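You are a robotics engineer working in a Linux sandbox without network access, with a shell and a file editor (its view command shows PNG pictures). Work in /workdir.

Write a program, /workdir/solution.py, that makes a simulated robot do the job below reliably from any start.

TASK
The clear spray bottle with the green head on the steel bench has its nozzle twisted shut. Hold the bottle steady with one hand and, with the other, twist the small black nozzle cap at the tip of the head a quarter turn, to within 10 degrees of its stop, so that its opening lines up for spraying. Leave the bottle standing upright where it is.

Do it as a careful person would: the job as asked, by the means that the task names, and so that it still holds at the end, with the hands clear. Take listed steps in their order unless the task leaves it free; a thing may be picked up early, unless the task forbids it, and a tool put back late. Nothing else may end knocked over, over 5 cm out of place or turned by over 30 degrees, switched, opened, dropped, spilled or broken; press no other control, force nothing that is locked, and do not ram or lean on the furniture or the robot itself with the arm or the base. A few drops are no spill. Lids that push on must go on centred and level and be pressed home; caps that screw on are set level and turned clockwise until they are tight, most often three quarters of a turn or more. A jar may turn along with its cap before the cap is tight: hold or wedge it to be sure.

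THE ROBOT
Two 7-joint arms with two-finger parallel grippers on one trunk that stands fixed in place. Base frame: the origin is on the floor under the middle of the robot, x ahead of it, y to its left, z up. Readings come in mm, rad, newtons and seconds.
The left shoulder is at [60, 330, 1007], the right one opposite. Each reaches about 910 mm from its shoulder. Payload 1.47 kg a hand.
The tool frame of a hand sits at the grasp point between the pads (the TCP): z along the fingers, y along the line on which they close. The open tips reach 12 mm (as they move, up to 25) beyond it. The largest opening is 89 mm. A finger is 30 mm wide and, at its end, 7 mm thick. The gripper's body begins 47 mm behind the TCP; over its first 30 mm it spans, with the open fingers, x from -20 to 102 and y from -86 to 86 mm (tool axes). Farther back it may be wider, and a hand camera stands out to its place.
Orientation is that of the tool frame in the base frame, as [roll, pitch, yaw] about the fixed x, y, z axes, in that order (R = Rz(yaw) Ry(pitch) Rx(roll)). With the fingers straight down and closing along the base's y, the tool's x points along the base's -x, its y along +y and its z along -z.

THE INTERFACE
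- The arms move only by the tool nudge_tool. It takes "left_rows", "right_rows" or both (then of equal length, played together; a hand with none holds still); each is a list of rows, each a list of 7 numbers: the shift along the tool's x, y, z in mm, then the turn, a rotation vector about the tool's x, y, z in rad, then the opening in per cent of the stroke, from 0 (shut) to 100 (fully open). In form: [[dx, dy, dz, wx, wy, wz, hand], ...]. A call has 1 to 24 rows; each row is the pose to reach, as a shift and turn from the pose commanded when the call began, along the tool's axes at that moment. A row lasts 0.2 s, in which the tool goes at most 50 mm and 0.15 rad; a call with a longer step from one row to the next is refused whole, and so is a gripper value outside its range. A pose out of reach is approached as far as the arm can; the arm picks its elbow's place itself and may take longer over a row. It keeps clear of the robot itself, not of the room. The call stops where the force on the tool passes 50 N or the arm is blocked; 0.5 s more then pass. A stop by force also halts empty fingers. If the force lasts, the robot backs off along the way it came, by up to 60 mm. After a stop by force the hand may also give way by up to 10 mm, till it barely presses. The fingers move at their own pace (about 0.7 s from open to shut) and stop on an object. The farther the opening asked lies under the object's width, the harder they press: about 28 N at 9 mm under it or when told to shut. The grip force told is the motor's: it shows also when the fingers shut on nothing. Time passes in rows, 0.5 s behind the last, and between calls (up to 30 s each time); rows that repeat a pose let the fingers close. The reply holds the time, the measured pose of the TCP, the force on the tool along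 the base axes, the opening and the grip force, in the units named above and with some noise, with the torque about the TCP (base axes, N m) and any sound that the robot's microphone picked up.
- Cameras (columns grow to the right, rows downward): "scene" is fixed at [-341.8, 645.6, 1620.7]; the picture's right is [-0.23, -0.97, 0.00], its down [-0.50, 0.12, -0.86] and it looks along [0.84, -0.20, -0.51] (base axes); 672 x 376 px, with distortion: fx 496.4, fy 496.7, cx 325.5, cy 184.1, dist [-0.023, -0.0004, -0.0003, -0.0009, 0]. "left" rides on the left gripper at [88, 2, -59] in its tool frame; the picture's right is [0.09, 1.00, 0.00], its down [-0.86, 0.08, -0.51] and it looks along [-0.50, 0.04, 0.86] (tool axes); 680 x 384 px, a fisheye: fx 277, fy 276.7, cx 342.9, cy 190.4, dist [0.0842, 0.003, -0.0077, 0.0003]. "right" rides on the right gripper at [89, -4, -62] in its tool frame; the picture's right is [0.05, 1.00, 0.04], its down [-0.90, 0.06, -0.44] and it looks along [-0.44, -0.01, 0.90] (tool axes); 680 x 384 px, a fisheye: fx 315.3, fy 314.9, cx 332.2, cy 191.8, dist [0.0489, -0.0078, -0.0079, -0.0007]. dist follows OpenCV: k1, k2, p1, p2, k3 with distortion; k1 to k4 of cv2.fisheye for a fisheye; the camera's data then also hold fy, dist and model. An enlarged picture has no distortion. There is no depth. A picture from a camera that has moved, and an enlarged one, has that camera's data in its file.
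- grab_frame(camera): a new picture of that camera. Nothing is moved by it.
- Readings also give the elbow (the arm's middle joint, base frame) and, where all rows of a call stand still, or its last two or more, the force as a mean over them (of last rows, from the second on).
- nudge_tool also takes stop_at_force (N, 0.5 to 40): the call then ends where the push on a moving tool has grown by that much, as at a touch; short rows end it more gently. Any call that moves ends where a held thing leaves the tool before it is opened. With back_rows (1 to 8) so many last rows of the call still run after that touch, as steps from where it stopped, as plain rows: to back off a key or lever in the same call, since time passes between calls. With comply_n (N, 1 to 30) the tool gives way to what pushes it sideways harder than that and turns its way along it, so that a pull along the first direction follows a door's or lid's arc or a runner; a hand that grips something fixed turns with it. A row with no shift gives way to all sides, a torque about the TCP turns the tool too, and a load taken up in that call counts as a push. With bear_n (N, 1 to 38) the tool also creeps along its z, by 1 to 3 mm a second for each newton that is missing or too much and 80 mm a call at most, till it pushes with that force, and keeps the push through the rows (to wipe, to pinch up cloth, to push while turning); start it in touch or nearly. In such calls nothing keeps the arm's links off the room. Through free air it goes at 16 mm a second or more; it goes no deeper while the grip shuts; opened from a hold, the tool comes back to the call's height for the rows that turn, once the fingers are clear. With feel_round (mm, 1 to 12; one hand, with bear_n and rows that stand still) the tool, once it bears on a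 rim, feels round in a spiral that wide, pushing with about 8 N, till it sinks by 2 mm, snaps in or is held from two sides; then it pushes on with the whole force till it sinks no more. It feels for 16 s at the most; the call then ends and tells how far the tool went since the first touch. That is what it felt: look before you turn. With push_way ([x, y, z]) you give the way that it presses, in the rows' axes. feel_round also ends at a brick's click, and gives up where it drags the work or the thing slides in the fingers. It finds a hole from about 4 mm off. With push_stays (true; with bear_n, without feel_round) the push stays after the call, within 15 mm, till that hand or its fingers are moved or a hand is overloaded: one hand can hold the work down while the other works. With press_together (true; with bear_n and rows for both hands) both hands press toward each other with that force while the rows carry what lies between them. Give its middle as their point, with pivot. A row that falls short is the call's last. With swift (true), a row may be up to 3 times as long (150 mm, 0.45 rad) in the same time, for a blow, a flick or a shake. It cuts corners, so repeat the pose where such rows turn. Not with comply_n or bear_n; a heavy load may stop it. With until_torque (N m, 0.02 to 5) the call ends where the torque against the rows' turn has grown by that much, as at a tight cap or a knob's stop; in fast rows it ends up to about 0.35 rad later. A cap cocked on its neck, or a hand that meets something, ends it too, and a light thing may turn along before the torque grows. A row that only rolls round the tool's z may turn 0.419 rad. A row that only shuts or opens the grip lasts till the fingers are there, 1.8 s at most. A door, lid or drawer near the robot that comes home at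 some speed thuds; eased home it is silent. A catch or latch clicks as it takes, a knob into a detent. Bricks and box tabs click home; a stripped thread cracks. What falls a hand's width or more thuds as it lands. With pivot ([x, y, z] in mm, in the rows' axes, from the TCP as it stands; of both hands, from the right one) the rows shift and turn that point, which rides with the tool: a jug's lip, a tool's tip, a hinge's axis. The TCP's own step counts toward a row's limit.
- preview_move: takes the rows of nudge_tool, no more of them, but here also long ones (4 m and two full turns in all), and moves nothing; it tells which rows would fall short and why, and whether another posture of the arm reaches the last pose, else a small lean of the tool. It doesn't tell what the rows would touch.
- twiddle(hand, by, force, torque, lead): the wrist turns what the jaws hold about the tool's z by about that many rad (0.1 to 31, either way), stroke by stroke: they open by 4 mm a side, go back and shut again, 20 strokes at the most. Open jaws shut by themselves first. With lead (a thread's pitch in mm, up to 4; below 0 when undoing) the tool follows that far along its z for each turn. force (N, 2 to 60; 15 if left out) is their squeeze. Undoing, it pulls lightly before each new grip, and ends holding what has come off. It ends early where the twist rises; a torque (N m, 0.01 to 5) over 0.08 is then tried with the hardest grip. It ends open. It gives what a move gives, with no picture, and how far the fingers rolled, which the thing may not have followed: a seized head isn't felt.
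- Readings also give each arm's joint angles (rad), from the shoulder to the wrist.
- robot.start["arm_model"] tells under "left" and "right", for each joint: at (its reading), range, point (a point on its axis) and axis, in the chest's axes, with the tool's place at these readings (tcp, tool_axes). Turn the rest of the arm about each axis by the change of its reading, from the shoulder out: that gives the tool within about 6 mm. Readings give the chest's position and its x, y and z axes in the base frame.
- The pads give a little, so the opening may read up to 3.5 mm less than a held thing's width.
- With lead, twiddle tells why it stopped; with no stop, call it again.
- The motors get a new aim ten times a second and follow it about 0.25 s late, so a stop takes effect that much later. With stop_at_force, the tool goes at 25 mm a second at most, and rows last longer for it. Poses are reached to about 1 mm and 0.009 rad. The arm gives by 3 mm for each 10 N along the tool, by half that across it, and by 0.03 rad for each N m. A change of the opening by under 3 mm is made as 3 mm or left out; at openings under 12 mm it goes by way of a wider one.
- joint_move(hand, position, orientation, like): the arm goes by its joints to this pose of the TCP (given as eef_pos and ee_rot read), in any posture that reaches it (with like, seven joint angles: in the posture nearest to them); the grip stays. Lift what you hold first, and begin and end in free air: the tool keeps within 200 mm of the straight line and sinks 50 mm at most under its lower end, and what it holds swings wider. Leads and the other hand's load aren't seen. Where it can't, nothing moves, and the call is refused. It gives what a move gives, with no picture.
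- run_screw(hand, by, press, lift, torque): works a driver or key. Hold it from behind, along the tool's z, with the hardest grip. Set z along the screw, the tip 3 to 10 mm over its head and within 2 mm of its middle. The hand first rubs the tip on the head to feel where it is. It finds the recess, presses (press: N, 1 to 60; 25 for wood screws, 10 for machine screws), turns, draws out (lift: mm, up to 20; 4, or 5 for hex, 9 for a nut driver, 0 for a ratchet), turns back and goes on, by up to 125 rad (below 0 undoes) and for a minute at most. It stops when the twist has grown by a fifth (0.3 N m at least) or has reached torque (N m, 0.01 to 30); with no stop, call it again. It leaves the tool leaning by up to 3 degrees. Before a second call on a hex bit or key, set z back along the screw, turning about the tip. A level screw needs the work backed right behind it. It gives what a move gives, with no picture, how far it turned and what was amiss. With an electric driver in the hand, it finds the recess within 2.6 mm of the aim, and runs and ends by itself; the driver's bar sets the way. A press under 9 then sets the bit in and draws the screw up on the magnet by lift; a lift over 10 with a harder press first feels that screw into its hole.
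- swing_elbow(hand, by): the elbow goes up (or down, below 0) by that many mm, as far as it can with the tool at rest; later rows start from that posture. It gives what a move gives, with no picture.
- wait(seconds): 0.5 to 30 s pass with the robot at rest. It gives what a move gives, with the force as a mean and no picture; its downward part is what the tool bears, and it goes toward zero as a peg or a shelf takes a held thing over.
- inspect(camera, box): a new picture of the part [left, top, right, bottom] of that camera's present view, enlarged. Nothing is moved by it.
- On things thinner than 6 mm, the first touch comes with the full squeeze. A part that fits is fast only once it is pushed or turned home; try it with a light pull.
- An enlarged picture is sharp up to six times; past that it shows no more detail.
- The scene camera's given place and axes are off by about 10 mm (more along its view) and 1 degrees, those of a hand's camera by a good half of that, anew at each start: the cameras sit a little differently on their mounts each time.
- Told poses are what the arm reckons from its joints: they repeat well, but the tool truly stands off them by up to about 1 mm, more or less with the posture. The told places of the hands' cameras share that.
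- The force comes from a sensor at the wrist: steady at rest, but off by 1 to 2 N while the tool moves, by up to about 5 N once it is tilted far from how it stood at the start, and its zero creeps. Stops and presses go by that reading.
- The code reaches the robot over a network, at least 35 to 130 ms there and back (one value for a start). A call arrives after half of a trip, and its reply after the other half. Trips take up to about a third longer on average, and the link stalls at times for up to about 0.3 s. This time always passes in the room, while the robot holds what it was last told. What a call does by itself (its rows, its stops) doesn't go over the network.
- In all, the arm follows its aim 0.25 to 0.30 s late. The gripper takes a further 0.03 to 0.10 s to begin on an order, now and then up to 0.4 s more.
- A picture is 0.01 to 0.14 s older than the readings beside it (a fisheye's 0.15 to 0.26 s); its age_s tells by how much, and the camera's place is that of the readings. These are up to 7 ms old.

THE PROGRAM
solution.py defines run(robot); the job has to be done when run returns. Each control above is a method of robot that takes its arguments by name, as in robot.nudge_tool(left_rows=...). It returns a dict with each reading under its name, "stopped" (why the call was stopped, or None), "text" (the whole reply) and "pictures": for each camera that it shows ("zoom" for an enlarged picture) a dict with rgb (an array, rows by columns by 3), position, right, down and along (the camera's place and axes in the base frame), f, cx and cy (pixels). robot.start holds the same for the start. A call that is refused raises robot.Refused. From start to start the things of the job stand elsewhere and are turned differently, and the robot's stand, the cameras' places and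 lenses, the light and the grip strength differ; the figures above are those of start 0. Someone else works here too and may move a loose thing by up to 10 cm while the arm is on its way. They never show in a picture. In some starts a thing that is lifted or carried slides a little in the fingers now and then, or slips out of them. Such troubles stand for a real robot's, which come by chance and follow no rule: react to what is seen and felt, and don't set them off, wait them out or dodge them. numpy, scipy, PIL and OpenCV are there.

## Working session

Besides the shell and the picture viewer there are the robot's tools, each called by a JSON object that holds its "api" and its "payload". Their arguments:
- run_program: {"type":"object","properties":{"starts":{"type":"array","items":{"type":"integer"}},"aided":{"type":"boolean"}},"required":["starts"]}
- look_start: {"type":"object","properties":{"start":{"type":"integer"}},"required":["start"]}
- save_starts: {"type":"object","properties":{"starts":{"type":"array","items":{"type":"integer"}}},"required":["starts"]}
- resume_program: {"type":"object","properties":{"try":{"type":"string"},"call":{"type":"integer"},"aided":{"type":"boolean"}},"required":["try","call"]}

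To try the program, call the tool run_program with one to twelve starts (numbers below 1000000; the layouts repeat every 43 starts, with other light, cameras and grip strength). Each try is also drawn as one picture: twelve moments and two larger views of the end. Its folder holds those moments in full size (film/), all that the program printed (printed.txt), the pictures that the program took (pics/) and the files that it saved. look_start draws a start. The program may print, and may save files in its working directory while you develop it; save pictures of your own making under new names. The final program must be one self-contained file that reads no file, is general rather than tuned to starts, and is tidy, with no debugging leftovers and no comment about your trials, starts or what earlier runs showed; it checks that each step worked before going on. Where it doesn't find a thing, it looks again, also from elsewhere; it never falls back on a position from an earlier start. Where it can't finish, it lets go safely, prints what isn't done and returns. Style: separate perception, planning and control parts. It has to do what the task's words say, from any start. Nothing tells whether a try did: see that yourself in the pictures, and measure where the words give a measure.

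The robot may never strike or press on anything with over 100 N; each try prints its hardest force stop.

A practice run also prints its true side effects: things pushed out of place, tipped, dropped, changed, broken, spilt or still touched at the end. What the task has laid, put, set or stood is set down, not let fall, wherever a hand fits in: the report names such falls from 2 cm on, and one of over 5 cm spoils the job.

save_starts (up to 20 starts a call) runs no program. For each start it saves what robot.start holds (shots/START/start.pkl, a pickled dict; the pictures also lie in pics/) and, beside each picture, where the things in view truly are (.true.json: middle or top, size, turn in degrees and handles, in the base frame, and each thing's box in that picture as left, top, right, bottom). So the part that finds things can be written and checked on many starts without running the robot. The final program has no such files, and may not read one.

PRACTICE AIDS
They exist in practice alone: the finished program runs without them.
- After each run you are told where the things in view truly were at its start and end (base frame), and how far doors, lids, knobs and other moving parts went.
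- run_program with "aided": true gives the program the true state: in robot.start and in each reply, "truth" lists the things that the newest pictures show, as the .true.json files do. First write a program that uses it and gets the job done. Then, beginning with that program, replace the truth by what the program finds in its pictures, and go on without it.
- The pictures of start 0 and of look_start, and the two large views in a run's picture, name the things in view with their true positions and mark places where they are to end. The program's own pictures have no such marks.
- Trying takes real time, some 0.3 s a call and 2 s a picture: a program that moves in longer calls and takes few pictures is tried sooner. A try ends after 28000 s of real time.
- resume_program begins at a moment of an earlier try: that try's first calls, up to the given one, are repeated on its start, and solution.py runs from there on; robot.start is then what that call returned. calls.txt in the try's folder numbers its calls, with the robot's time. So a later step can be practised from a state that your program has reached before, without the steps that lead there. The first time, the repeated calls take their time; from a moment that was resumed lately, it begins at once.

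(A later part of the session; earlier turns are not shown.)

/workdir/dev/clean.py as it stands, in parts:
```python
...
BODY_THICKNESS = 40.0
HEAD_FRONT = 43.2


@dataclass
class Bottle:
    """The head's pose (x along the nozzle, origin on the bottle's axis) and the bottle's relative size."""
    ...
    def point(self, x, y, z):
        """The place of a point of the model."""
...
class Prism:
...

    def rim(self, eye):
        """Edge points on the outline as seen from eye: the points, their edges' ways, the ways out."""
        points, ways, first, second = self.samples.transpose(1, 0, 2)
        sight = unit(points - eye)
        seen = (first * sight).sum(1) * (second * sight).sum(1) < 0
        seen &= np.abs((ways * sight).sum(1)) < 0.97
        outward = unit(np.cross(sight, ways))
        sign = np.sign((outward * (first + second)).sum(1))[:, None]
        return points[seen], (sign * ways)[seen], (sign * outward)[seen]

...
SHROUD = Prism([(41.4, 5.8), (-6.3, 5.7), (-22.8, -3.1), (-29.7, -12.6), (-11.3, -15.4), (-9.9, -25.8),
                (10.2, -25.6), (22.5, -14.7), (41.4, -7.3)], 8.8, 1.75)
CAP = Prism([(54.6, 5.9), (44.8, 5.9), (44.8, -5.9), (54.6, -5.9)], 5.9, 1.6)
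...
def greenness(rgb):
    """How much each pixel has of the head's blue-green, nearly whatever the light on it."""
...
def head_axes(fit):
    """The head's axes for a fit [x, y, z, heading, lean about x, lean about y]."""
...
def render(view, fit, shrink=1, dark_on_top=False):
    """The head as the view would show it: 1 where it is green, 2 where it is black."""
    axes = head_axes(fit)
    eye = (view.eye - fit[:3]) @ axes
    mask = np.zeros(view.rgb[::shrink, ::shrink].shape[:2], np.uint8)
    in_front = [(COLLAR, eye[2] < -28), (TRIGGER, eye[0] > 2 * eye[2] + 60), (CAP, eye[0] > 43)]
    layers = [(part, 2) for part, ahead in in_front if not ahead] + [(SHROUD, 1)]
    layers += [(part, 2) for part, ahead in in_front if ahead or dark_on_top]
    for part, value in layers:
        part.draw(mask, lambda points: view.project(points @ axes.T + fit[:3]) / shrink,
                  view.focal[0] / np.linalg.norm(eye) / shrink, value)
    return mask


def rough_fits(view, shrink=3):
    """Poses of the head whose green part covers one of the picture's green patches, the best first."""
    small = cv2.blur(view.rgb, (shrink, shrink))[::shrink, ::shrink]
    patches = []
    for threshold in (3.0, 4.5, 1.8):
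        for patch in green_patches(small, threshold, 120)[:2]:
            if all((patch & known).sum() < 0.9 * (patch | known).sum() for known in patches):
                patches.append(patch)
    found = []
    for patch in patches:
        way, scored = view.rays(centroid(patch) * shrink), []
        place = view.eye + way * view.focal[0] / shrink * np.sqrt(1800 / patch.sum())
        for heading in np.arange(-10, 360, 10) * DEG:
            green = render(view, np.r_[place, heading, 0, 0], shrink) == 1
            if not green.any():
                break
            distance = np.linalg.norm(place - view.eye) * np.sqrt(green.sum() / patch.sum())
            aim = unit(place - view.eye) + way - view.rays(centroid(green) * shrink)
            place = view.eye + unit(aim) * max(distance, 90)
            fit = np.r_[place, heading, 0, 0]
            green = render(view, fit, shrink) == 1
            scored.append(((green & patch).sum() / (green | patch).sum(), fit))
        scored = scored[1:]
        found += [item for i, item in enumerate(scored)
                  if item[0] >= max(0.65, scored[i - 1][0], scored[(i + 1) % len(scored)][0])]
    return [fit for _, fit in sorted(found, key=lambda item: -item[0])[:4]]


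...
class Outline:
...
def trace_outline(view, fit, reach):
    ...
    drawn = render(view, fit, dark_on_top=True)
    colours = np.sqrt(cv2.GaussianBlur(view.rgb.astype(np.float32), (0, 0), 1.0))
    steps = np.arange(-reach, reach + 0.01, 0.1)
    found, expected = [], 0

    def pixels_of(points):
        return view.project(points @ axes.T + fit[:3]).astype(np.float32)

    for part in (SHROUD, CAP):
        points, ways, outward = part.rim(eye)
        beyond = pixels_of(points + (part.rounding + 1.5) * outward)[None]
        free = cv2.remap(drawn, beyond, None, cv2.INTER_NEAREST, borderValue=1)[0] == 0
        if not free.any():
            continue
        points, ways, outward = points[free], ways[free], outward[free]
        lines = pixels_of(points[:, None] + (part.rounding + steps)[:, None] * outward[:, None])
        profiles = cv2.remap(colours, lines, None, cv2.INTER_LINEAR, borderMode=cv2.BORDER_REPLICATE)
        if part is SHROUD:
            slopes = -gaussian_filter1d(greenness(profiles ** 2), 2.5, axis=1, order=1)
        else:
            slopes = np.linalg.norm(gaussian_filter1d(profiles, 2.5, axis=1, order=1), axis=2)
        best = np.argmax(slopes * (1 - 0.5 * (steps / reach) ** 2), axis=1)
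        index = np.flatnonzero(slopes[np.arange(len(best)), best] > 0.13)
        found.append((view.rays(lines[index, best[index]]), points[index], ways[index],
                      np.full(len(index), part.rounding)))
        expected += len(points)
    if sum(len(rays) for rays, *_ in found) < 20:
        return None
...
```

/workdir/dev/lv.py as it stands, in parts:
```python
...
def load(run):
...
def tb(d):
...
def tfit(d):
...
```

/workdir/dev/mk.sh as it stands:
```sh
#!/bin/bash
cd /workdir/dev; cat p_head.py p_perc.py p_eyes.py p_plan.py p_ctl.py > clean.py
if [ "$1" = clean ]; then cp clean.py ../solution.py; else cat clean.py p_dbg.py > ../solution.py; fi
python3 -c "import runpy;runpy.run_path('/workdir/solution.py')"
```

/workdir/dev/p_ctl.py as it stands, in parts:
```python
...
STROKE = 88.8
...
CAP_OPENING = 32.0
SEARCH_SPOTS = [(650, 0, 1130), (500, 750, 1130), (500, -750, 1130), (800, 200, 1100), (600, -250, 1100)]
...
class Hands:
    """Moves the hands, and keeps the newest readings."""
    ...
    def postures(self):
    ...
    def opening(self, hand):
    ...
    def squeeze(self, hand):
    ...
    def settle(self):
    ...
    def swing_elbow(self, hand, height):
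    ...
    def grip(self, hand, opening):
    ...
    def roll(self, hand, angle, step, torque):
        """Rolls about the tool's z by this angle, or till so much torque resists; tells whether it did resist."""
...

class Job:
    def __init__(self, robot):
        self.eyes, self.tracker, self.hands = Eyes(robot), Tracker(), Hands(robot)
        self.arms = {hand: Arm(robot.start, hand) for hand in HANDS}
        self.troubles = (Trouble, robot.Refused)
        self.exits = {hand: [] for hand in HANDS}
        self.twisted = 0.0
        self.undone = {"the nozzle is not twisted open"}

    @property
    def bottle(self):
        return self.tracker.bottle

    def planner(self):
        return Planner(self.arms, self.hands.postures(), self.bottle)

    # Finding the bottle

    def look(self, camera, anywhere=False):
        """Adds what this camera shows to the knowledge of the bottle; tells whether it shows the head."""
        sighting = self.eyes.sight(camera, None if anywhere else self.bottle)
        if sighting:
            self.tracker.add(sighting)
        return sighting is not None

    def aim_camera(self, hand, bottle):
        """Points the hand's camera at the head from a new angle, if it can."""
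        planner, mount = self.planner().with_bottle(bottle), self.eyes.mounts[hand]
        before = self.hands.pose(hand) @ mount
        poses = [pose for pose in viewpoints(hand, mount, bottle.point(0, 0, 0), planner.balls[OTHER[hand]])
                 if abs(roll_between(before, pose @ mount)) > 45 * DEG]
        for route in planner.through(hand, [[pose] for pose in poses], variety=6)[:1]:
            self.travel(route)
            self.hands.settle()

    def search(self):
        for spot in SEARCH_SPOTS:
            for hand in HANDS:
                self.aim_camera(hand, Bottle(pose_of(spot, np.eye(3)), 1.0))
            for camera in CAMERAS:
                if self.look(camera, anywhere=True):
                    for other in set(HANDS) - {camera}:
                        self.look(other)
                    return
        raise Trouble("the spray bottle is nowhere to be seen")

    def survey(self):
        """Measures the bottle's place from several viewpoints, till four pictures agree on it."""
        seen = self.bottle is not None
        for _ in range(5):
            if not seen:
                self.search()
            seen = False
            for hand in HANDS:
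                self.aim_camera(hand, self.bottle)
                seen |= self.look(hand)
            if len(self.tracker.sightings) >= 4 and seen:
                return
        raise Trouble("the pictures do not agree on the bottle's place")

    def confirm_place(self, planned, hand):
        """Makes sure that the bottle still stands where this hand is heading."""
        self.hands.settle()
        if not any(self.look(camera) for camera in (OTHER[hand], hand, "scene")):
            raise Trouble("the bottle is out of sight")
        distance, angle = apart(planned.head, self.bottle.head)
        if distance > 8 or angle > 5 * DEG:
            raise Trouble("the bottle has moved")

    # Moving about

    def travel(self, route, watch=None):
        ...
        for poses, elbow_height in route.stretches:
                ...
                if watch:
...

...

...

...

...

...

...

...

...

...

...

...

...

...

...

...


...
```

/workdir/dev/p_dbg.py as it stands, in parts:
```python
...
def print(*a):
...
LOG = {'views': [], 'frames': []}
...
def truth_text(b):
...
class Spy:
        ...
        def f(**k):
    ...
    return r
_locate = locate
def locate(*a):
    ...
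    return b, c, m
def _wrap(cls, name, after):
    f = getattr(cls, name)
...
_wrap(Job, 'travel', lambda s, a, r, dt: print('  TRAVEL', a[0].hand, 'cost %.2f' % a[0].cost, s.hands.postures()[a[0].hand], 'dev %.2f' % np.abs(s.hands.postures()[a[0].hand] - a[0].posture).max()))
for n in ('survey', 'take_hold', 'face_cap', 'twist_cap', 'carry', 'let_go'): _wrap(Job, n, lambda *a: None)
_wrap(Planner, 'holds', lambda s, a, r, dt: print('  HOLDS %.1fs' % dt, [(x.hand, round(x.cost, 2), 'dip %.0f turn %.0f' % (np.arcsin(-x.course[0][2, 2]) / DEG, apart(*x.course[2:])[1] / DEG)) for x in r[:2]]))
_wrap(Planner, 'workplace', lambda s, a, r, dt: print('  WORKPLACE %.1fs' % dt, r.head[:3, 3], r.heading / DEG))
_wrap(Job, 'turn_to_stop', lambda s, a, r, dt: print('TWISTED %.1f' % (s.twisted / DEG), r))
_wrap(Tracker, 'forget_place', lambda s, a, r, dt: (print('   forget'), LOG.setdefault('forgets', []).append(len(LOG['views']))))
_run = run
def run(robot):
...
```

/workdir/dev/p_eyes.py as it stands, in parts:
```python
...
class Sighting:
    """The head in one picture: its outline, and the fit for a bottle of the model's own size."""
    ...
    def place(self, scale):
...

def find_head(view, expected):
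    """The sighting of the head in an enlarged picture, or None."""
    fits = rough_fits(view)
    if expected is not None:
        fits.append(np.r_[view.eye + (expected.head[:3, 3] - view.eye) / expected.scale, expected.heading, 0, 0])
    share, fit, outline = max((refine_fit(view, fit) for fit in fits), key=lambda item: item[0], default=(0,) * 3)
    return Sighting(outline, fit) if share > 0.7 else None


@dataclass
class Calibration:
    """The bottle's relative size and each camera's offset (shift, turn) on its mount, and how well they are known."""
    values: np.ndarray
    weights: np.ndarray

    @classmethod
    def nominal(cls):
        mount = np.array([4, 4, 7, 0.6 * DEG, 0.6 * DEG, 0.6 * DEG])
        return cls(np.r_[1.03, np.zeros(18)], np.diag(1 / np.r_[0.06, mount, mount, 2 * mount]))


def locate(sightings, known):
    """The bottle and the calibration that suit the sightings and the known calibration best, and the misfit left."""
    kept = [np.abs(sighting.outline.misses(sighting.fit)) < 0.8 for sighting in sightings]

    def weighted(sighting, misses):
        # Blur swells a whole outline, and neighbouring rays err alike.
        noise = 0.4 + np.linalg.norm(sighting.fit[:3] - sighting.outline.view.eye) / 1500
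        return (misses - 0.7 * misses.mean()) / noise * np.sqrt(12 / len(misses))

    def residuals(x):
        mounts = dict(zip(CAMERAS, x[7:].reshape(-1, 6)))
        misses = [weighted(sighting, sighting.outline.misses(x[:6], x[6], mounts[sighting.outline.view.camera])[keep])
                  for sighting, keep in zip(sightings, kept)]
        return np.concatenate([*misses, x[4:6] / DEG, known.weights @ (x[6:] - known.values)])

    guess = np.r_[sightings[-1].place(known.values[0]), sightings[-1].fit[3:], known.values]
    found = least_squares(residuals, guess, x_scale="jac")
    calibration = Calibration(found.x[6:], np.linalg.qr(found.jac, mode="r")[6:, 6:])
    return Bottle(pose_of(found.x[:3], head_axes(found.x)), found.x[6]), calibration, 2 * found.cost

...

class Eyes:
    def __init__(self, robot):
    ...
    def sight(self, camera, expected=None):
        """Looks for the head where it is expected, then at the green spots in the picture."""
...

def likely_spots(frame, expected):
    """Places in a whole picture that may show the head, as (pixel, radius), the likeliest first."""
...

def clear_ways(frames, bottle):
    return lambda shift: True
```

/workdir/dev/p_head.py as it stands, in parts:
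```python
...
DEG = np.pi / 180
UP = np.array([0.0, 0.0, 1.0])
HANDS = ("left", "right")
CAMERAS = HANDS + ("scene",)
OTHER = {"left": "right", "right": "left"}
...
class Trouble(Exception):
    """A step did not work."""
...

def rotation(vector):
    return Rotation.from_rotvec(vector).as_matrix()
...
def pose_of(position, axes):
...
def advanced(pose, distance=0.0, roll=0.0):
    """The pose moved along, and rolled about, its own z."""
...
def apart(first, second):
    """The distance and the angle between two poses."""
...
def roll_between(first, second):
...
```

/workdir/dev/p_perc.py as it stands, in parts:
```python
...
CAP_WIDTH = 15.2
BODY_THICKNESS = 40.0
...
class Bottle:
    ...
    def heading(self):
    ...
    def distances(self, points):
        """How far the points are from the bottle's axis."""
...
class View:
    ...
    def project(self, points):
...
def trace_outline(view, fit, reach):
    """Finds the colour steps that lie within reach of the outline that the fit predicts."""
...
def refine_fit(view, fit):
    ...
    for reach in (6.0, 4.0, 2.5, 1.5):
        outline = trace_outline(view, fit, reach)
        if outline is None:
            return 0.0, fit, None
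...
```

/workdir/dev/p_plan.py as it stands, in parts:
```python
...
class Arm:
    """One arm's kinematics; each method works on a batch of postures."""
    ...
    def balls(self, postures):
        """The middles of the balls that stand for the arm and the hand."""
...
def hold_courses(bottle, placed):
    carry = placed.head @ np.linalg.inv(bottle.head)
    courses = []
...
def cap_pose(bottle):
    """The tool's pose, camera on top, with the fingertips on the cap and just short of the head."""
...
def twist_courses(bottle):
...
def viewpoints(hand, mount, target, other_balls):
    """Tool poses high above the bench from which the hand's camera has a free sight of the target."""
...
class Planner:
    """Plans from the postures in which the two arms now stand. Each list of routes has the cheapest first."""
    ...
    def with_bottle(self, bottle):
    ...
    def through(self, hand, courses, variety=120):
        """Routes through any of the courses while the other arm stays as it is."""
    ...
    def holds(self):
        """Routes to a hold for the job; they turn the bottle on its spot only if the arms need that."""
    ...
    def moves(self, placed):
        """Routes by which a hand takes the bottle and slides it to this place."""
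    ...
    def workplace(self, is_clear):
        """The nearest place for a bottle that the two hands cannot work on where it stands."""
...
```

```bash
cd /workdir/dev; cp p_perc.py p_perc_old.py; python3 - <<'E'
s=open('p_perc.py').read()
s=s.replace('''    for part in (SHROUD, CAP):
        points, ways, outward = part.rim(eye)
        beyond = pixels_of(points + (part.rounding + 1.5) * outward)[None]
        free = cv2.remap(drawn, beyond, None, cv2.INTER_NEAREST, borderValue=1)[0] == 0
''','''    for part, ground in [(SHROUD, 0), (CAP, 0)] + [(CAP, GREEN)] * int(eye[0] > HEAD_FRONT and USE_A):
        # A face seen edge-on mirrors the room and shows no green.
        points, ways, outward = part.rim(eye, least_slant=SLANT if part is SHROUD else 0)
        beyond = pixels_of(points + (part.rounding + 1.5) * outward)[None]
        free = cv2.remap(drawn, beyond, None, cv2.INTER_NEAREST, borderValue=BLACK)[0] == ground
''').replace('''        if part is SHROUD:
            slopes = -gaussian_filter1d(greenness(profiles ** 2), 2.5, axis=1, order=1)
''','''        if part is SHROUD or ground == GREEN:
            slopes = gaussian_filter1d(greenness(profiles ** 2), 2.5, axis=1, order=1) * (1 if part is CAP else -1)
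''').replace('''    def rim(self, eye):''','''    def rim(self, eye, least_slant):''').replace('''        seen = (first * sight).sum(1) * (second * sight).sum(1) < 0
        seen &= np.abs((ways * sight).sum(1)) < 0.97
''','''        facing, averted = np.sort([(first * sight).sum(1), (second * sight).sum(1)], 0)
        seen = (facing < -least_slant) & (averted > 0) & (np.abs((ways * sight).sum(1)) < 0.97)
''').replace("HEAD_FRONT = 43.2\n","HEAD_FRONT = 43.2\nGREEN, BLACK = 1, 2\nUSE_A, SLANT = 1, 0.15\n")
s=s.replace('''"""The head as the view would show it: 1 where it is green, 2 where it is black."""''','''"""The head as the view would show it, in GREEN and BLACK on a ground of 0."""''')
s=s.replace("(part, 2)","(part, BLACK)").replace("(SHROUD, 1)]","(SHROUD, GREEN)]").replace("shrink) == 1","shrink) == GREEN")
open('p_perc.py','w').write(s)

s=open('p_eyes.py').read()
a=s.index('def find_head(');b=s.index('class Eyes:')
s=s[:a]+'''def find_head(view, expected):
    """The sighting of the head in an enlarged picture, or None. A fit that points the expected way is preferred."""
    fits = rough_fits(view)
    if expected is not None:
        fits.append(np.r_[view.eye + (expected.head[:3, 3] - view.eye) / expected.scale, expected.heading, 0, 0])
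    found = []
    for share, fit, outline in (refine_fit(view, fit) for fit in fits):
        share += 0.1 * (expected is not None and abs(wrapped(fit[3] - expected.heading)) < 8 * DEG)
        if share > 0.78:
            found.append((share, Sighting(outline, fit)))
    return max(found, key=lambda item: item[0])[1] if found else None


@dataclass
class Belief:
    """The head's fit, the bottle's relative size and each camera's offset on its mount, with their covariance."""
    values: np.ndarray
    covariance: np.ndarray

    @classmethod
    def blank(cls):
        mount = np.array([4, 4, 7, 0.6 * DEG, 0.6 * DEG, 0.6 * DEG])
        doubts = np.r_[3000, 3000, 3000, 10, 1, 1, 0.06, mount, mount, 2 * mount]
        return cls(np.r_[np.zeros(6), 1.03, np.zeros(18)], np.diag(doubts ** 2))

    @property
    def bottle(self):
        return Bottle(pose_of(self.values[:3], head_axes(self.values)), self.values[6])

    def moved(self, doubt, shift=(0, 0), turn=0):
        """The belief once the bottle has moved on the bench, by amounts known to about doubt mm and degrees."""
        change, doubts = np.zeros((2, len(self.values)))
        change[:4], doubts[:6] = [*shift[:2], 0, turn], [doubt, doubt, 1.5, doubt * DEG, 1, 1]
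        return Belief(self.values + change, self.covariance + np.diag(doubts ** 2))

    def given(self, sightings):
        """The belief that suits both this one and the sightings best, and the misfit left."""
        kept = [np.abs(sighting.outline.misses(sighting.fit)) < 0.8 for sighting in sightings]
        weights = np.linalg.inv(np.linalg.cholesky(self.covariance))

        def misses(x, sighting, keep):
            view = sighting.outline.view
            found = sighting.outline.misses(x[:6], x[6], x[7:].reshape(-1, 6)[CAMERAS.index(view.camera)])[keep]
            noise = 0.4 + np.linalg.norm(sighting.fit[:3] - view.eye) / 1500
            # Blur swells a whole outline, and neighbouring rays err alike.
            return (found - 0.7 * found.mean()) / noise * np.sqrt(12 / len(found))

        def residuals(x):
            return np.concatenate([*(misses(x, *pair) for pair in zip(sightings, kept)),
                                   x[4:6] / DEG, weights @ (x - self.values)])

        guess = np.r_[sightings[-1].place(self.values[6]), sightings[-1].fit[3:], self.values[6:]]
        guess[3] = self.values[3] + wrapped(guess[3] - self.values[3])
        best = least_squares(residuals, guess, x_scale="jac")
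        return Belief(best.x, np.linalg.inv(best.jac.T @ best.jac)), 2 * best.cost


class Tracker:
    """Joins the sightings made since the bottle last moved with what was believed before them."""

    def __init__(self):
        self.bottle = None
        self.restart(Belief.blank())

    def restart(self, belief):
        self.earlier, self.belief, self.sightings, self.misfit = belief, belief, [], 0.0

    def note_move(self, doubt, shift=(0, 0), turn=0):
        self.restart(self.belief.moved(doubt, shift, turn))
        self.bottle = self.belief.bottle

    def join(self, sighting):
        """Takes the sighting in if it agrees with the others, and tells whether it does."""
        belief, misfit = self.earlier.given(self.sightings + [sighting])
        if misfit > self.misfit + 30:
            return False
        eye = sighting.outline.view.eye
        if all(np.linalg.norm(other.outline.view.eye - eye) > 10 for other in self.sightings):
            self.sightings.append(sighting)
            self.belief, self.bottle, self.misfit = belief, belief.bottle, misfit
        return True

    def follow(self, sighting):
        """Takes the sighting in; if it disagrees, the bottle has moved, or was mistaken altogether."""
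        for fallback in (self.belief.moved(100), Belief.blank()):
            if self.join(sighting):
                return True
            self.restart(fallback)
        return self.join(sighting)


'''+s[b:]
open('p_eyes.py','w').write(s)
s=open('p_head.py').read()
s=s.replace('''def rotation(vector):''','''def wrapped(angle):
    return (angle + np.pi) % (2 * np.pi) - np.pi


def rotation(vector):''')
open('p_head.py','w').write(s)
E
cat p_head.py p_perc.py p_eyes.py p_plan.py p_ctl.py > clean.py
cat > t20.py <<'E'
import sys,glob,os
exec(open('lv.py').read().split("if __name__=='__main__':\n    import")[0])
runs=[os.path.basename(p) for a in sys.argv[2:] for p in sorted(glob.glob('../runs/'+a+'*'))]
LS={r:load(r) for r in runs}
for cfg in sys.argv[1].split(';'):
    exec(cfg);print('==',cfg);S=[];F=[]
    for r,L in LS.items():
        T=Tracker();eyes=[];o='';fg=L.get('forgets',[99])
        for i,d in enumerate(L['views']):
            v=d['v']
            if i==fg[0]: e0=(T.bottle.head[:3,3]-tb(L['views'][i-1]).head[:3,3]);T.note_move(5);eyes=[]
            if len(fg)>1 and i>=fg[0]+4: break
            if any(np.linalg.norm(v.eye-e)<10 for e in eyes) or d['fit'] is None: continue
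            eyes.append(v.eye)
            sg=find_head(v,T.bottle)
            if sg is None: o+=' none';continue
            t=tfit(d);de=np.linalg.norm(sg.fit[:3]-v.eye)-np.linalg.norm(t[:3]-v.eye);sh=(np.abs(sg.outline.misses(sg.fit))<.6).sum()/sg.outline.expected
            m=T.misfit;ok=T.join(sg);o+=' %+3.0f/%.2f/%+.1f/%s'%(de,sh,wrapped(sg.fit[3]-t[3])/DEG,'%.0f'%(T.misfit-m) if ok else 'X');S.append((de,sh,wrapped(sg.fit[3]-t[3])/DEG));B=tb(d)
        e=(T.bottle.point(49.5,0,0)-B.point(49.5,0,0))@B.head[:3,:3];F.append(np.r_[e0,e,100*(T.bottle.scale/B.scale-1)])
        print(r[-5:],o,'|',F[-1].round(1))
    S=np.array(S);print('rms depth %.1f share %.3f hd %.2f'%(np.sqrt((S[:,0]**2).mean()),S[:,1].mean(),np.sqrt((S[:,2]**2).mean())),'final rms',np.sqrt((np.array(F)**2).mean(0)),'mean',np.mean(F,0))
E
python3 t20.py "USE_A,SLANT=0,0;USE_A,SLANT=1,0" 014 > a.txt & python3 t20.py "USE_A,SLANT=1,0.15;USE_A,SLANT=1,0.3" 014 > b.txt; wait; cat a.txt b.txt
```

```text
== USE_A,SLANT=0,0
art44   +4/1.00/-0.1/1  -1/0.97/-2.8/1 +73/1.00/-0.9/6 -12/0.97/-1.3/2 +78/1.00/-0.9/4 | [ 3.1  0.4 -1.  -2.  -2.3 -1.3  1.2]
art45   +5/0.98/-0.0/1 -11/0.97/-0.5/3  +6/0.98/+1.2/3 -12/0.99/-0.9/3 +14/1.00/+1.8/1  +8/1.00/+0.5/2  +5/0.98/+0.2/3  +8/0.78/+0.3/4 | [ 0.2 -1.2  0.5 -2.   0.   0.9  0.4]
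art46  -12/1.00/-0.3/0 +13/0.98/-0.0/2  -1/0.98/+0.8/1 +14/1.00/+0.1/2  -1/0.97/+0.7/1  -7/0.95/+0.7/7 -10/1.00/+0.2/2 -12/0.92/-0.1/6 | [-0.7  0.3  0.4  0.6  0.2  0.3  0. ]
art48   -4/0.98/+1.0/1  -8/0.99/-0.9/2 -10/1.00/+0.3/2  -4/0.97/+1.7/4  -2/0.96/+1.3/2 +40/0.91/+2.3/17  +8/0.98/+1.1/5  +8/0.91/+1.2/7 | [ 1.7  0.7  0.9  0.4 -0.4 -1.1 -0.2]
art55   -5/0.98/+0.6/1  -5/1.00/+0.2/1 +15/0.93/+0.2/1  -5/0.97/-1.5/2  -2/0.98/+1.0/3  +3/0.96/+1.1/1  -1/0.95/+0.6/2  +1/0.90/+1.4/5 | [ 2.6 -3.1 -0.7 -1.5  0.6  0.6  0.2]
art76   +1/0.97/-0.1/1  +7/0.98/-0.5/2  +5/1.00/+0.4/2  +4/1.00/+0.1/2  +6/1.00/+0.6/0  +2/0.98/-0.3/2  -0/1.00/-0.4/2  -0/0.95/-0.5/3 | [ 0.8  0.2  1.2 -2.7 -0.4  0.3 -0.7]
rms depth 18.5 share 0.972 hd 0.97 final rms [1.83 1.41 0.84 1.74 1.   0.86 0.58] mean [ 1.27 -0.45  0.23 -1.19 -0.39 -0.07  0.17]
== USE_A,SLANT=1,0
art44   +8/0.99/-0.8/1  -2/0.96/-1.0/1 +70/0.98/-0.9/6 -12/0.97/-1.3/2 +73/0.98/-0.8/4 | [ 2.8  0.4 -1.  -1.9 -2.1 -1.3  1.1]
art45   +6/0.99/-0.2/1 -11/0.97/-0.5/3  +6/0.99/+1.2/3 -12/0.97/-1.0/3 +11/0.94/+1.2/1  +8/1.00/+0.4/2  +5/0.96/+0.3/4  +9/0.80/+0.7/5 | [ 0.1 -1.2  0.5 -1.7  0.2  1.1  0.6]
art46  -11/1.00/-0.3/1 +14/0.99/-0.2/3  +1/0.99/+1.0/2 +16/1.00/-0.2/2  +2/0.97/+1.0/1  -6/0.99/+0.6/8  -9/1.00/+0.7/4 -11/0.93/+0.2/5 | [-0.7  0.4  0.4  0.8  0.4  0.6  0.1]
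art48   +7/0.96/+0.5/1  -8/0.93/-0.8/3 -10/1.00/+0.3/1  +5/0.89/+0.2/4  +5/0.91/+0.0/2 +32/0.97/+1.7/16  +9/0.99/+1.5/7  +9/0.87/+1.9/6 | [ 2.   0.9  0.8  0.7 -0.4 -0.8  0.1]
art55   -3/0.94/+0.5/1  -5/1.00/+0.2/1 +11/0.95/+0.3/1  -5/0.97/-1.5/2  +2/0.96/+0.7/3  +3/0.99/+1.1/1  +1/0.97/+1.2/3  +2/0.94/+2.1/5 | [ 2.7 -2.9 -0.6 -1.2  0.7  0.7  0.5]
art76   +5/0.97/+0.5/1  +9/0.99/-0.7/2  +6/1.00/+0.5/2  +4/0.98/+0.2/2  +6/1.00/+0.6/0  +3/0.99/-0.3/5  +2/1.00/+0.3/4  +0/0.93/+0.2/3 | [ 0.7  0.3  1.2 -2.7 -0.1  0.6 -0.2]
rms depth 17.4 share 0.965 hd 0.87 final rms [1.81 1.36 0.8  1.63 0.95 0.91 0.55] mean [ 1.25 -0.36  0.23 -0.99 -0.21  0.14  0.37]
== USE_A,SLANT=1,0.15
art44   +8/0.99/-0.8/1  -2/0.98/-0.9/1 none -14/0.99/-3.0/3 -261/0.71/-2.7/12 | [ 7.2  3.6 -3.2  0.6 -0.6 -1.2  1.5]
art45   +6/0.99/-0.2/1 -11/0.97/-0.5/3  +6/0.99/+1.2/3 -12/0.97/-1.0/3 +11/0.94/+1.2/1  +8/1.00/+0.4/2  +5/0.96/+0.3/4  +9/0.80/+0.7/5 | [ 0.1 -1.2  0.5 -1.7  0.2  1.1  0.6]
art46  -132/0.86/-0.1/2 +14/0.99/-0.2/13  +2/0.98/+1.0/2 +17/1.00/-0.2/2  +3/0.98/+1.0/1  -6/0.99/+0.6/6  -9/1.00/+0.7/14 -11/0.87/+0.4/8 | [ 4.3  2.2 -2.3 -0.6  0.1  0.3  1.3]
art48   +7/0.96/+0.5/1  -8/0.93/-0.8/3 -10/1.00/+0.3/1  +5/0.89/+0.1/4  +5/0.91/+0.0/2  +8/0.93/+0.7/2  +9/0.99/+1.5/3  +9/0.87/+1.9/3 | [ 1.9  0.9  0.8  0.4 -0.5  0.1  1.3]
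art55   -3/0.94/+0.5/1  -5/1.00/+0.2/1 +10/0.95/+0.3/1  -5/0.97/-1.4/2  +2/0.91/+0.8/3  +3/0.99/+1.1/1  +1/0.97/+1.2/3  +2/0.94/+2.1/5 | [ 2.7 -2.9 -0.6 -1.2  0.7  0.7  0.5]
art76   +5/0.97/+0.5/1  +9/0.98/-0.7/2  +6/1.00/+0.5/2  +3/0.97/+0.3/3  +6/1.00/+0.6/0  +3/0.99/-0.3/5  +2/0.99/+0.3/4  +0/0.94/+0.2/3 | [ 0.8  0.2  1.2 -2.7 -0.1  0.6 -0.1]
rms depth 44.8 share 0.953 hd 1.01 final rms [3.69 2.19 1.73 1.43 0.44 0.77 1.04] mean [ 2.84  0.47 -0.61 -0.87 -0.01  0.27  0.87]
== USE_A,SLANT=1,0.3
art44   +8/0.99/-0.8/1  +1/0.97/+0.1/1 none -14/0.96/-2.5/3 none | [ 7.6  4.2 -3.6 -1.8 -8.1 -3.8  2.1]
art45   +5/0.98/-0.1/1  -9/0.95/+0.2/3  +4/0.98/+1.3/3 -12/0.98/-1.2/3  +7/1.00/+1.4/1  +8/1.00/+0.4/3  +5/0.91/+1.4/5  +9/0.87/+0.7/7 | [-0.6 -1.2  0.4 -1.4  0.4  1.2  0.4]
art46  -132/0.86/-0.1/2 +15/0.98/-0.2/14  +2/0.98/+1.0/2 +17/1.00/-0.2/2  +3/0.98/+1.0/1  -6/0.99/+0.6/6  -7/1.00/-0.7/14 -10/0.98/+0.6/4 | [ 4.3  2.2 -2.3 -0.8  0.1  0.3  1.3]Traceback (most recent call last):
  File "/workdir/dev/t20.py", line 15, in <module>
    sg=find_head(v,T.bottle)
  File "<string>", line 355, in find_head
  File "<string>", line 355, in <genexpr>
  File "<string>", line 330, in refine_fit
  File "<string>", line 307, in trace_outline
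cv2.error: OpenCV(4.12.0) /io/opencv/modules/imgproc/src/imgwarp.cpp:1703: error: (-215:Assertion failed) !_map1.empty() in function 'remap'
```

```bash
cd /workdir/dev; cp p_perc_old.py p_perc.py; python3 - <<'E'
s=open('p_perc.py').read()
s=s.replace("HEAD_FRONT = 43.2\n","HEAD_FRONT = 43.2\nGREEN, BLACK = 1, 2\n")
s=s.replace('''"""The head as the view would show it: 1 where it is green, 2 where it is black."""''','''"""The head as the view would show it, in GREEN and BLACK on a ground of 0."""''')
s=s.replace("(part, 2)","(part, BLACK)").replace("(SHROUD, 1)]","(SHROUD, GREEN)]").replace("shrink) == 1","shrink) == GREEN").replace("borderValue=1","borderValue=BLACK")
s=s.replace('''    @property
    def lean(self):''','''    @property
    def stand(self):
        """The bottle's pose on the floor plan."""
        return pose_of(self.head[:3, 3] * [1, 1, 0], rotation(self.heading * UP))

    @property
    def lean(self):''')
s=s.replace('''        outline = trace_outline(view, fit, reach)
        if outline is None:''','''        outline = trace_outline(view, fit, reach) if np.linalg.norm(fit[:3] - view.eye) > 80 else None
        if outline is None:''')
open('p_perc.py','w').write(s)

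s=open('p_plan.py').read()
s=s.replace("carry = placed.head @ np.linalg.inv(bottle.head)","carry = placed.stand @ np.linalg.inv(bottle.stand)")
open('p_plan.py','w').write(s)

s=open('p_eyes.py').read()
a=s.index('class Eyes:');b=s.index('def likely_spots(');c=s.index('def clear_ways(')
s=s[:a]+s[b:c]+s[a:b]+'''class BareBench:
    """A plan of the bench round the bottle. Bare is what some picture shows joined to the foot by no edge."""
    CELL, REACH, FOOT = 4, 560, 70

    def __init__(self, frames, bottle):
        steps = np.arange(-self.REACH, self.REACH + 1, self.CELL)
        self.cells = np.stack(np.meshgrid(steps, steps, [0]), -1)[:, :, 0]
        foot = np.linalg.norm(self.cells, axis=2) < self.FOOT * bottle.scale
        self.bare = foot.copy()
        for frame in frames:
            shades = np.log(cv2.GaussianBlur(frame.rgb.astype(np.float32), (0, 0), 1.2) + 20)
            edges = cv2.morphologyEx(shades, cv2.MORPH_GRADIENT, np.ones((5, 5))).max(2)
            pixels = frame.project(bottle.foot + self.cells).astype(np.float32)
            plain = cv2.remap(edges, pixels, None, cv2.INTER_LINEAR, borderValue=1) < 0.13
            _, regions = cv2.connectedComponents(cv2.morphologyEx(np.uint8(plain), cv2.MORPH_OPEN, np.ones((7, 7))))
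            self.bare |= np.isin(regions, regions[foot]) & (regions > 0)

    def is_clear(self, shift):
        """Whether the bottle stays on bare bench all along this shift."""
        way = np.linspace(0 * shift, shift, 20)
        return cdist(way, self.cells[~self.bare]).min() > 55


'''
open('p_eyes.py','w').write(s)

s=open('p_ctl.py').read()
a=s.index('class Job:')
s=s[:a]+'''class Job:
    def __init__(self, robot):
        self.eyes, self.tracker, self.hands = Eyes(robot), Tracker(), Hands(robot)
        self.arms = {hand: Arm(robot.start, hand) for hand in HANDS}
        self.troubles = (Trouble, robot.Refused)
        self.exits = {hand: [] for hand in HANDS}
        self.hold, self.home, self.displaced, self.twisted = None, None, False, 0.0

    @property
    def bottle(self):
        return self.tracker.bottle

    def planner(self):
        return Planner(self.arms, self.hands.postures(), self.bottle)

    def retry(self, step, recover, tries):
        for remaining in reversed(range(tries)):
            try:
                return step()
            except self.troubles as trouble:
                if not remaining:
                    raise
                print(f"Trying again: {trouble}.")
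                recover()

    # Finding the bottle

    def look(self, camera, anywhere=False):
        """Follows the bottle with this camera; tells whether it shows the head."""
        sighting = self.eyes.sight(camera, None if anywhere else self.bottle)
        return sighting is not None and self.tracker.follow(sighting)

    def aim_camera(self, hand, bottle):
        """Takes the hand well back and points its camera at the head from a new angle, if it can."""
        planner, mount = self.planner().with_bottle(bottle), self.eyes.mounts[hand]
        before = self.hands.pose(hand) @ mount
        poses = [pose for pose in viewpoints(hand, mount, bottle.point(0, 0, 0), planner.balls[OTHER[hand]])
                 if abs(roll_between(before, pose @ mount)) > 45 * DEG]
        for route in planner.through(hand, [[pose] for pose in poses], variety=6)[:1]:
            self.travel(route)
            self.hands.settle()

    def search(self):
        for spot in SEARCH_SPOTS:
            for hand in HANDS:
                self.aim_camera(hand, Bottle(pose_of(spot, np.eye(3)), 1.0))
            for camera in CAMERAS:
                if self.look(camera, anywhere=True):
                    for other in set(HANDS) - {camera}:
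                        self.look(other)
                    return
        raise Trouble("the spray bottle is nowhere to be seen")

    def survey(self):
        """Measures the bottle's place from several viewpoints, till four pictures agree on it."""
        seen = self.bottle is not None
        for _ in range(5):
            if not seen:
                self.search()
            seen = False
            for hand in HANDS:
                self.aim_camera(hand, self.bottle)
                seen |= self.look(hand)
            if len(self.tracker.sightings) >= 4 and seen:
                return
        raise Trouble("the pictures do not agree on the bottle's place")

    def confirm_place(self, planned, hand):
        """Makes sure that the bottle still stands where this hand is heading."""
        self.hands.settle()
        if not any(self.look(camera) for camera in (OTHER[hand], hand, "scene")):
            raise Trouble("the bottle is out of sight")
        distance, angle = apart(planned.stand, self.bottle.stand)
        if distance > 8 or angle > 5 * DEG:
            raise Trouble("the bottle has moved")

    # Moving about

    def travel(self, route, watch=None):
        """Goes to the beginning of the route's course; calls watch each time the bottle is much nearer."""
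        for poses, elbow_height in route.stretches:
            rings = np.digitize(self.bottle.distances(poses[:, :3, 3]), (170, 230)) if watch else [0]
            for part in np.split(poses, np.flatnonzero(np.diff(rings) < 0) + 1):
                if watch:
                    watch()
                self.hands.follow(route.hand, part)
            if elbow_height is not None:
                self.hands.swing_elbow(route.hand, elbow_height)

    def let_go(self, hand, opening=STROKE):
        """Opens the hand and backs it out the way it came in."""
        if self.exits[hand]:
            self.hands.grip(hand, self.hands.opening(hand) + 12)
            self.hands.grip(hand, opening)
            self.hands.follow(hand, self.exits[hand], pace=0.5)
            self.exits[hand] = []
            self.tracker.note_move(doubt=5)

    def start_over(self):
        for hand in HANDS:
            self.let_go(hand)
        self.survey()

    # Holding the bottle

    def take_hold(self, routes):
        """Grips the bottle's body by the first of the routes, and gives that route."""
        if not routes:
            raise Trouble("no hand can get to the bottle")
        route, planned = routes[0], self.bottle
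        hand, (far, near, grasp, _) = route.hand, route.course
        self.travel(route, watch=lambda: self.confirm_place(planned, hand))
        self.confirm_place(planned, hand)
        self.exits[hand] = [far]
        self.hands.follow(hand, [near], pace=0.6)
        self.confirm_place(planned, hand)
        self.exits[hand] = [near, far]
        self.hands.follow(hand, [grasp], pace=0.4, stop_at_force=5)
        self.confirm_place(planned, hand)
        if not self.displaced:
            self.home = self.bottle
        for extra in (16, 6, -4, -8, -12):
            if self.hands.squeeze(hand) < 12:
                self.hands.grip(hand, BODY_THICKNESS * self.bottle.scale + extra)
        self.tracker.note_move(doubt=5)
        self.check_hold(hand)
        return route

    def check_hold(self, hand):
        if self.hands.squeeze(hand) < 6 or abs(self.hands.opening(hand) - BODY_THICKNESS * self.bottle.scale) > 8:
            raise Trouble("the bottle does not sit in the grip")

    def carry(self, hand, origin, aim):
        """Skims the held bottle over the bench, as from one pose of the hand to another."""
        if np.allclose(origin, aim, atol=1e-3):
            return
        begin, lift = self.hands.pose(hand), pose_of(3 * UP, np.eye(3))
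        end = aim @ np.linalg.inv(origin) @ begin
        try:
            self.hands.follow(hand, [lift @ begin], pace=0.03)
            self.hands.follow(hand, [lift @ end], pace=0.3)
            self.hands.follow(hand, [end], pace=0.03)
        finally:
            move = self.hands.pose(hand) @ np.linalg.inv(begin)
            self.exits[hand] = [move @ pose for pose in self.exits[hand]]
            self.tracker.note_move(8, (move @ self.bottle.stand - self.bottle.stand)[:2, 3], roll_between(lift, move))
        self.check_hold(hand)

    def move_bottle(self, placed):
        """Takes the bottle to this place and leaves it there."""
        route = self.take_hold(self.planner().moves(placed))
        self.displaced = True
        self.carry(route.hand, *route.course[2:])
        self.start_over()

    def hold_for_twist(self):
        """Holds the bottle so that the other hand can get to the cap; only if none can, the bottle is fetched."""
        routes = self.planner().holds()
        if not routes:
            bench = BareBench([self.eyes.frame(camera) for camera in CAMERAS], self.bottle)
            self.move_bottle(self.planner().workplace(bench.is_clear))
            routes = self.planner().holds()
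        self.hold = self.take_hold(routes)

    # Twisting the cap

    def face_cap(self, hand):
        """Brings the hand before the cap and measures the cap from there; gives the pose in which to grip it."""
        self.look(hand)
        routes = self.planner().through(hand, twist_courses(self.bottle))
        if not routes:
            raise Trouble(f"the {hand} hand cannot get to the cap")
        course, planned = routes[0].course, self.bottle
        self.hands.grip(hand, CAP_OPENING)
        self.travel(routes[0])
        seen = 0
        for pose in course[:3]:
            self.hands.follow(hand, [pose])
            self.hands.settle()
            sighting = self.eyes.sight(hand, self.bottle)
            seen += sighting is not None and self.tracker.join(sighting)
        if seen < 2:
            raise Trouble("the cap is not seen clearly")
        grasp = cap_pose(self.bottle) @ np.linalg.inv(cap_pose(planned)) @ course[3]
        self.hands.follow(hand, [advanced(grasp, -20)], pace=0.4)
        return grasp

    def turn_to_stop(self, hand):
        """Turns the gripped cap till it resists for good; tells whether that is after a quarter turn."""
        for _ in range(5):
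            begin = self.hands.pose(hand)
            try:
                resisted = (self.hands.roll(hand, 82 * DEG - self.twisted, step=0.04, torque=0.25)
                            or self.hands.roll(hand, 16 * DEG, step=0.012, torque=0.12))
            finally:
                gained = roll_between(begin, self.hands.pose(hand))
                self.twisted += gained
                self.exits[hand] = [advanced(self.hands.pose(hand), -40)]
            if not resisted:
                raise Trouble("the cap met no stop")
            if self.twisted > 88 * DEG or gained < 5 * DEG:
                break
        return self.twisted > 82 * DEG

    def twist_cap(self, hand):
        """Grips the cap and twists it open. Fingers that miss it go deeper; those that catch the head, less deep."""
        grasp = self.face_cap(hand)
        for _ in range(4):
            self.check_hold(OTHER[hand])
            self.exits[hand] = [advanced(grasp, -40)]
            self.hands.follow(hand, [grasp], pace=0.1, stop_at_force=4)
            self.hands.grip(hand, 0)
            excess = self.hands.opening(hand) - CAP_WIDTH * self.bottle.scale
            if abs(excess) < 2 and self.turn_to_stop(hand):
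                return
            self.hands.grip(hand, CAP_OPENING)
            grasp = advanced(self.hands.pose(hand), 4 if excess <= -2 else -3)
        raise Trouble("the fingers cannot turn the cap")

    # The steps of the job

    def open_nozzle(self):
        self.survey()
        self.retry(self.hold_for_twist, self.start_over, 6)
        self.carry(self.hold.hand, *self.hold.course[2:])
        self.retry(lambda: self.twist_cap(OTHER[self.hold.hand]), self.leave_cap, 3)

    def leave_cap(self):
        if self.hold:
            self.let_go(OTHER[self.hold.hand], CAP_OPENING)
            self.aim_camera(OTHER[self.hold.hand], self.bottle)
            self.hands.grip(OTHER[self.hold.hand], STROKE)

    def turn_back(self):
        if self.hold:
            self.carry(self.hold.hand, *self.hold.course[:1:-1])

    def leave_bottle(self):
        for hand in HANDS:
            if self.exits[hand]:
                self.let_go(hand)
                self.aim_camera(hand, self.bottle)

    def put_back(self):
        if self.displaced:
            self.survey()
            self.retry(lambda: self.move_bottle(self.home), self.start_over, 4)

    def check_bottle(self):
        if self.home:
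            seen = [self.look(hand) for hand in HANDS]
            distance, angle = apart(self.home.stand, self.bottle.stand)
            if not any(seen) or self.bottle.lean > 5 * DEG or distance > 25 or angle > 15 * DEG:
                raise Trouble("the last pictures do not show it there")


def run(robot):
    job = Job(robot)
    steps = [(job.open_nozzle, "twisting the nozzle open"),
             (job.leave_cap, "taking the hand off the cap"),
             (job.turn_back, "turning the bottle back"),
             (job.leave_bottle, "taking the hand off the bottle"),
             (job.put_back, "putting the bottle back"),
             (job.check_bottle, "leaving the bottle upright in its place")]
    for step, name in steps:
        try:
            step()
        except job.troubles as trouble:
            print(f"Not done: {name} ({trouble}).")
'''
open('p_ctl.py','w').write(s)
s=open('p_dbg.py').read()
a=s.index("_locate = locate");b=s.index("def _wrap(")
s=s[:a]+'''_given = Belief.given
def given(self, ss):
    B, m = _given(self, ss); b = B.bottle
    print('   locate n%d' % len(ss), b.head[:3, 3], 'hd %.1f lean %.1f s %.3f misfit %.1f' % (b.heading / DEG, b.lean / DEG, b.scale, m), truth_text(b))
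    return B, m
Belief.given = given
'''+s[b:]
s=s.replace("'forget_place'","'note_move'").replace("'carry', 'let_go')","'carry', 'let_go', 'move_bottle', 'leave_cap', 'leave_bottle', 'check_bottle')")
s=s.replace("_run = run","_wrap(BareBench, '__init__', lambda s, a, r, dt: LOG['frames'].append(([f.__dict__ for f in a[0]], a[1].head, a[1].scale)))\n_run = run")
s=s.replace("round(x.cost, 2)","round(float(x.cost), 2)")
open('p_dbg.py','w').write(s)
E
./mk.sh
```

```text
(no output)
```

{"api": "run_program", "payload": {"starts": [43,44,45,47,49,50], "aided": true}}

```text
start 43: the program ran to its end; ended at 548 s after 590 calls; force stops 0; side effects: none; picture: runs/016_start43/film.png
truly, at the start (base frame, mm): spray bottle middle [525.0, 857.0, 939.0], turned 106.0 degrees; spray nozzle middle [493.0, 819.0, 1089.0], turned to 0.0 degrees (shut 0.0, open 90.0)
truly, at the end (base frame, mm): spray bottle middle [526.0, 855.0, 939.0], turned 106.0 degrees; spray nozzle middle [494.0, 817.0, 1089.0], turned to 90.0 degrees (shut 0.0, open 90.0); spray trigger middle [505.0, 830.0, 1061.0], turned to -0.0 degrees (shut 0.0, open 20.0); spray head middle [522.0, 851.0, 1069.0], turned 106.0 degrees
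truly, parts that move: spray nozzle turns from 0 (shut) to 90 (open) degrees: 0 at the start, 0 to 90 on the way, 90 at the end; spray trigger turns from 0 (shut) to 20 (open) degrees: -0 at the start, -0 to -0 on the way, -0 at the end; pump bottle of dish soap pump slides from 0 (shut) to 13 (open) mm: -0 at the start, -0 to -0 on the way, -0 at the end; steel bench drawer slides from 0 (shut) to 585 (open) mm: 0 at the start, 0 to 0 on the way, 0 at the end
Trying again: the bottle has moved.
Trying again: the bottle has moved.
TWISTED 90.2 True

start 44: the program ran to its end; ended at 138 s after 138 calls; force stops 0; side effects: none; picture: runs/016_start44/film.png
truly, at the start (base frame, mm): spray bottle middle [748.0, 137.0, 931.0], turned 14.0 degrees; spray nozzle middle [711.0, 170.0, 1080.0], turned to 0.0 degrees (shut 0.0, open 90.0)
truly, at the end (base frame, mm): spray bottle middle [749.0, 137.0, 931.0], turned 14.0 degrees; spray nozzle middle [713.0, 171.0, 1080.0], turned to 90.0 degrees (shut 0.0, open 90.0); spray trigger middle [725.0, 159.0, 1053.0], turned to -0.0 degrees (shut 0.0, open 20.0); spray head middle [745.0, 141.0, 1060.0], turned 14.0 degrees
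truly, parts that move: spray nozzle turns from 0 (shut) to 90 (open) degrees: 0 at the start, 0 to 90 on the way, 90 at the end; spray trigger turns from 0 (shut) to 20 (open) degrees: -0 at the start, -0 to -0 on the way, -0 at the end; steel bench drawer slides from 0 (shut) to 581 (open) mm: 0 at the start, 0 to 0 on the way, 0 at the end
TWISTED 90.2 True

start 45: the program ran to its end; ended at 139 s after 134 calls; force stops 0; side effects: none; picture: runs/016_start45/film.png
truly, at the start (base frame, mm): spray bottle middle [564.0, 130.0, 1020.0], turned 21.0 degrees; spray nozzle middle [520.0, 161.0, 1184.0], turned to 0.0 degrees (shut 0.0, open 90.0); spray head middle [560.0, 134.0, 1161.0], turned 21.0 degrees; spray trigger middle [535.0, 151.0, 1153.0], turned to -0.0 degrees (shut 0.0, open 20.0)
truly, at the end (base frame, mm): spray bottle middle [564.0, 131.0, 1020.0], turned 21.0 degrees; spray nozzle middle [520.0, 162.0, 1184.0], turned to 89.9 degrees (shut 0.0, open 90.0); spray trigger middle [535.0, 152.0, 1153.0], turned to -0.0 degrees (shut 0.0, open 20.0); spray head middle [559.0, 134.0, 1161.0], turned 21.0 degrees
truly, parts that move: spray nozzle turns from 0 (shut) to 90 (open) degrees: 0 at the start, 0 to 89.9 on the way, 89.9 at the end; spray trigger turns from 0 (shut) to 20 (open) degrees: -0 at the start, -0 to -0 on the way, -0 at the end
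TWISTED 90.7 True

start 47: the program ran to its end; ended at 163 s after 204 calls; force stops 0; side effects: none; picture: runs/016_start47/film.png
truly, at the start (base frame, mm): spray bottle middle [469.0, -321.0, 931.0], turned -82.0 degrees; spray nozzle middle [506.0, -289.0, 1080.0], turned to 0.0 degrees (shut 0.0, open 90.0); spray head middle [473.0, -318.0, 1060.0], turned -82.0 degrees; spray trigger middle [493.0, -300.0, 1052.0], turned to -0.0 degrees (shut 0.0, open 20.0)
truly, at the end (base frame, mm): spray bottle middle [469.0, -321.0, 931.0], turned -82.0 degrees; spray nozzle middle [506.0, -289.0, 1080.0], turned to 0.0 degrees (shut 0.0, open 90.0); spray head middle [473.0, -318.0, 1060.0], turned -82.0 degrees; spray trigger middle [493.0, -300.0, 1052.0], turned to -0.0 degrees (shut 0.0, open 20.0)
truly, parts that move: spray nozzle turns from 0 (shut) to 90 (open) degrees: 0 at the start, 0 to 0 on the way, 0 at the end; spray trigger turns from 0 (shut) to 20 (open) degrees: -0 at the start, -0 to -0 on the way, -0 at the end
Trying again: the bottle is out of sight.
Not done: twisting the nozzle open (the pictures do not agree on the bottle's place).

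start 49: the program ran to its end; ended at 153 s after 143 calls; force stops 0; side effects: none; picture: runs/016_start49/film.png
truly, at the start (base frame, mm): spray bottle middle [824.0, -81.0, 938.0], turned 57.0 degrees; spray nozzle middle [774.0, -82.0, 1089.0], turned to 0.0 degrees (shut 0.0, open 90.0)
truly, at the end (base frame, mm): spray bottle middle [824.0, -81.0, 938.0], turned 57.0 degrees; spray nozzle middle [774.0, -81.0, 1089.0], turned to 0.0 degrees (shut 0.0, open 90.0)
truly, parts that move: spray nozzle turns from 0 (shut) to 90 (open) degrees: 0 at the start, 0 to 0 on the way, 0 at the end; spray trigger turns from 0 (shut) to 20 (open) degrees: -0 at the start, -0 to -0 on the way, -0 at the end; dryer start button slides from 0 (shut) to 4 (open) mm: -0 at the start, -0 to -0 on the way, -0 at the end; steel bench drawer slides from 0 (shut) to 588 (open) mm: 0 at the start, 0 to 0 on the way, 0 at the end
Trying again: the left hand cannot go the planned way.
Trying again: the left hand cannot go the planned way.
Not done: twisting the nozzle open (the left hand cannot go the planned way).

start 50: the program ran to its end; ended at 367 s after 373 calls; force stops 0; side effects: none; picture: runs/016_start50/film.png
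truly, at the start (base frame, mm): spray bottle middle [781.0, 124.0, 917.0], turned -43.0 degrees; spray nozzle middle [789.0, 172.0, 1064.0], turned to 0.0 degrees (shut 0.0, open 90.0)
truly, at the end (base frame, mm): spray bottle middle [781.0, 123.0, 917.0], turned -44.0 degrees; spray nozzle middle [790.0, 170.0, 1064.0], turned to 90.0 degrees (shut 0.0, open 90.0)
truly, parts that move: spray nozzle turns from 0 (shut) to 90 (open) degrees: 0 at the start, 0 to 90 on the way, 90 at the end; spray trigger turns from 0 (shut) to 20 (open) degrees: -0 at the start, -0 to -0 on the way, -0 at the end; steel bench drawer slides from 0 (shut) to 569 (open) mm: 0 at the start, 0 to 0 on the way, 0 at the end; dryer start button slides from 0 (shut) to 4 (open) mm: -0 at the start, -0 to -0 on the way, -0 at the end
TWISTED 91.2 True
```

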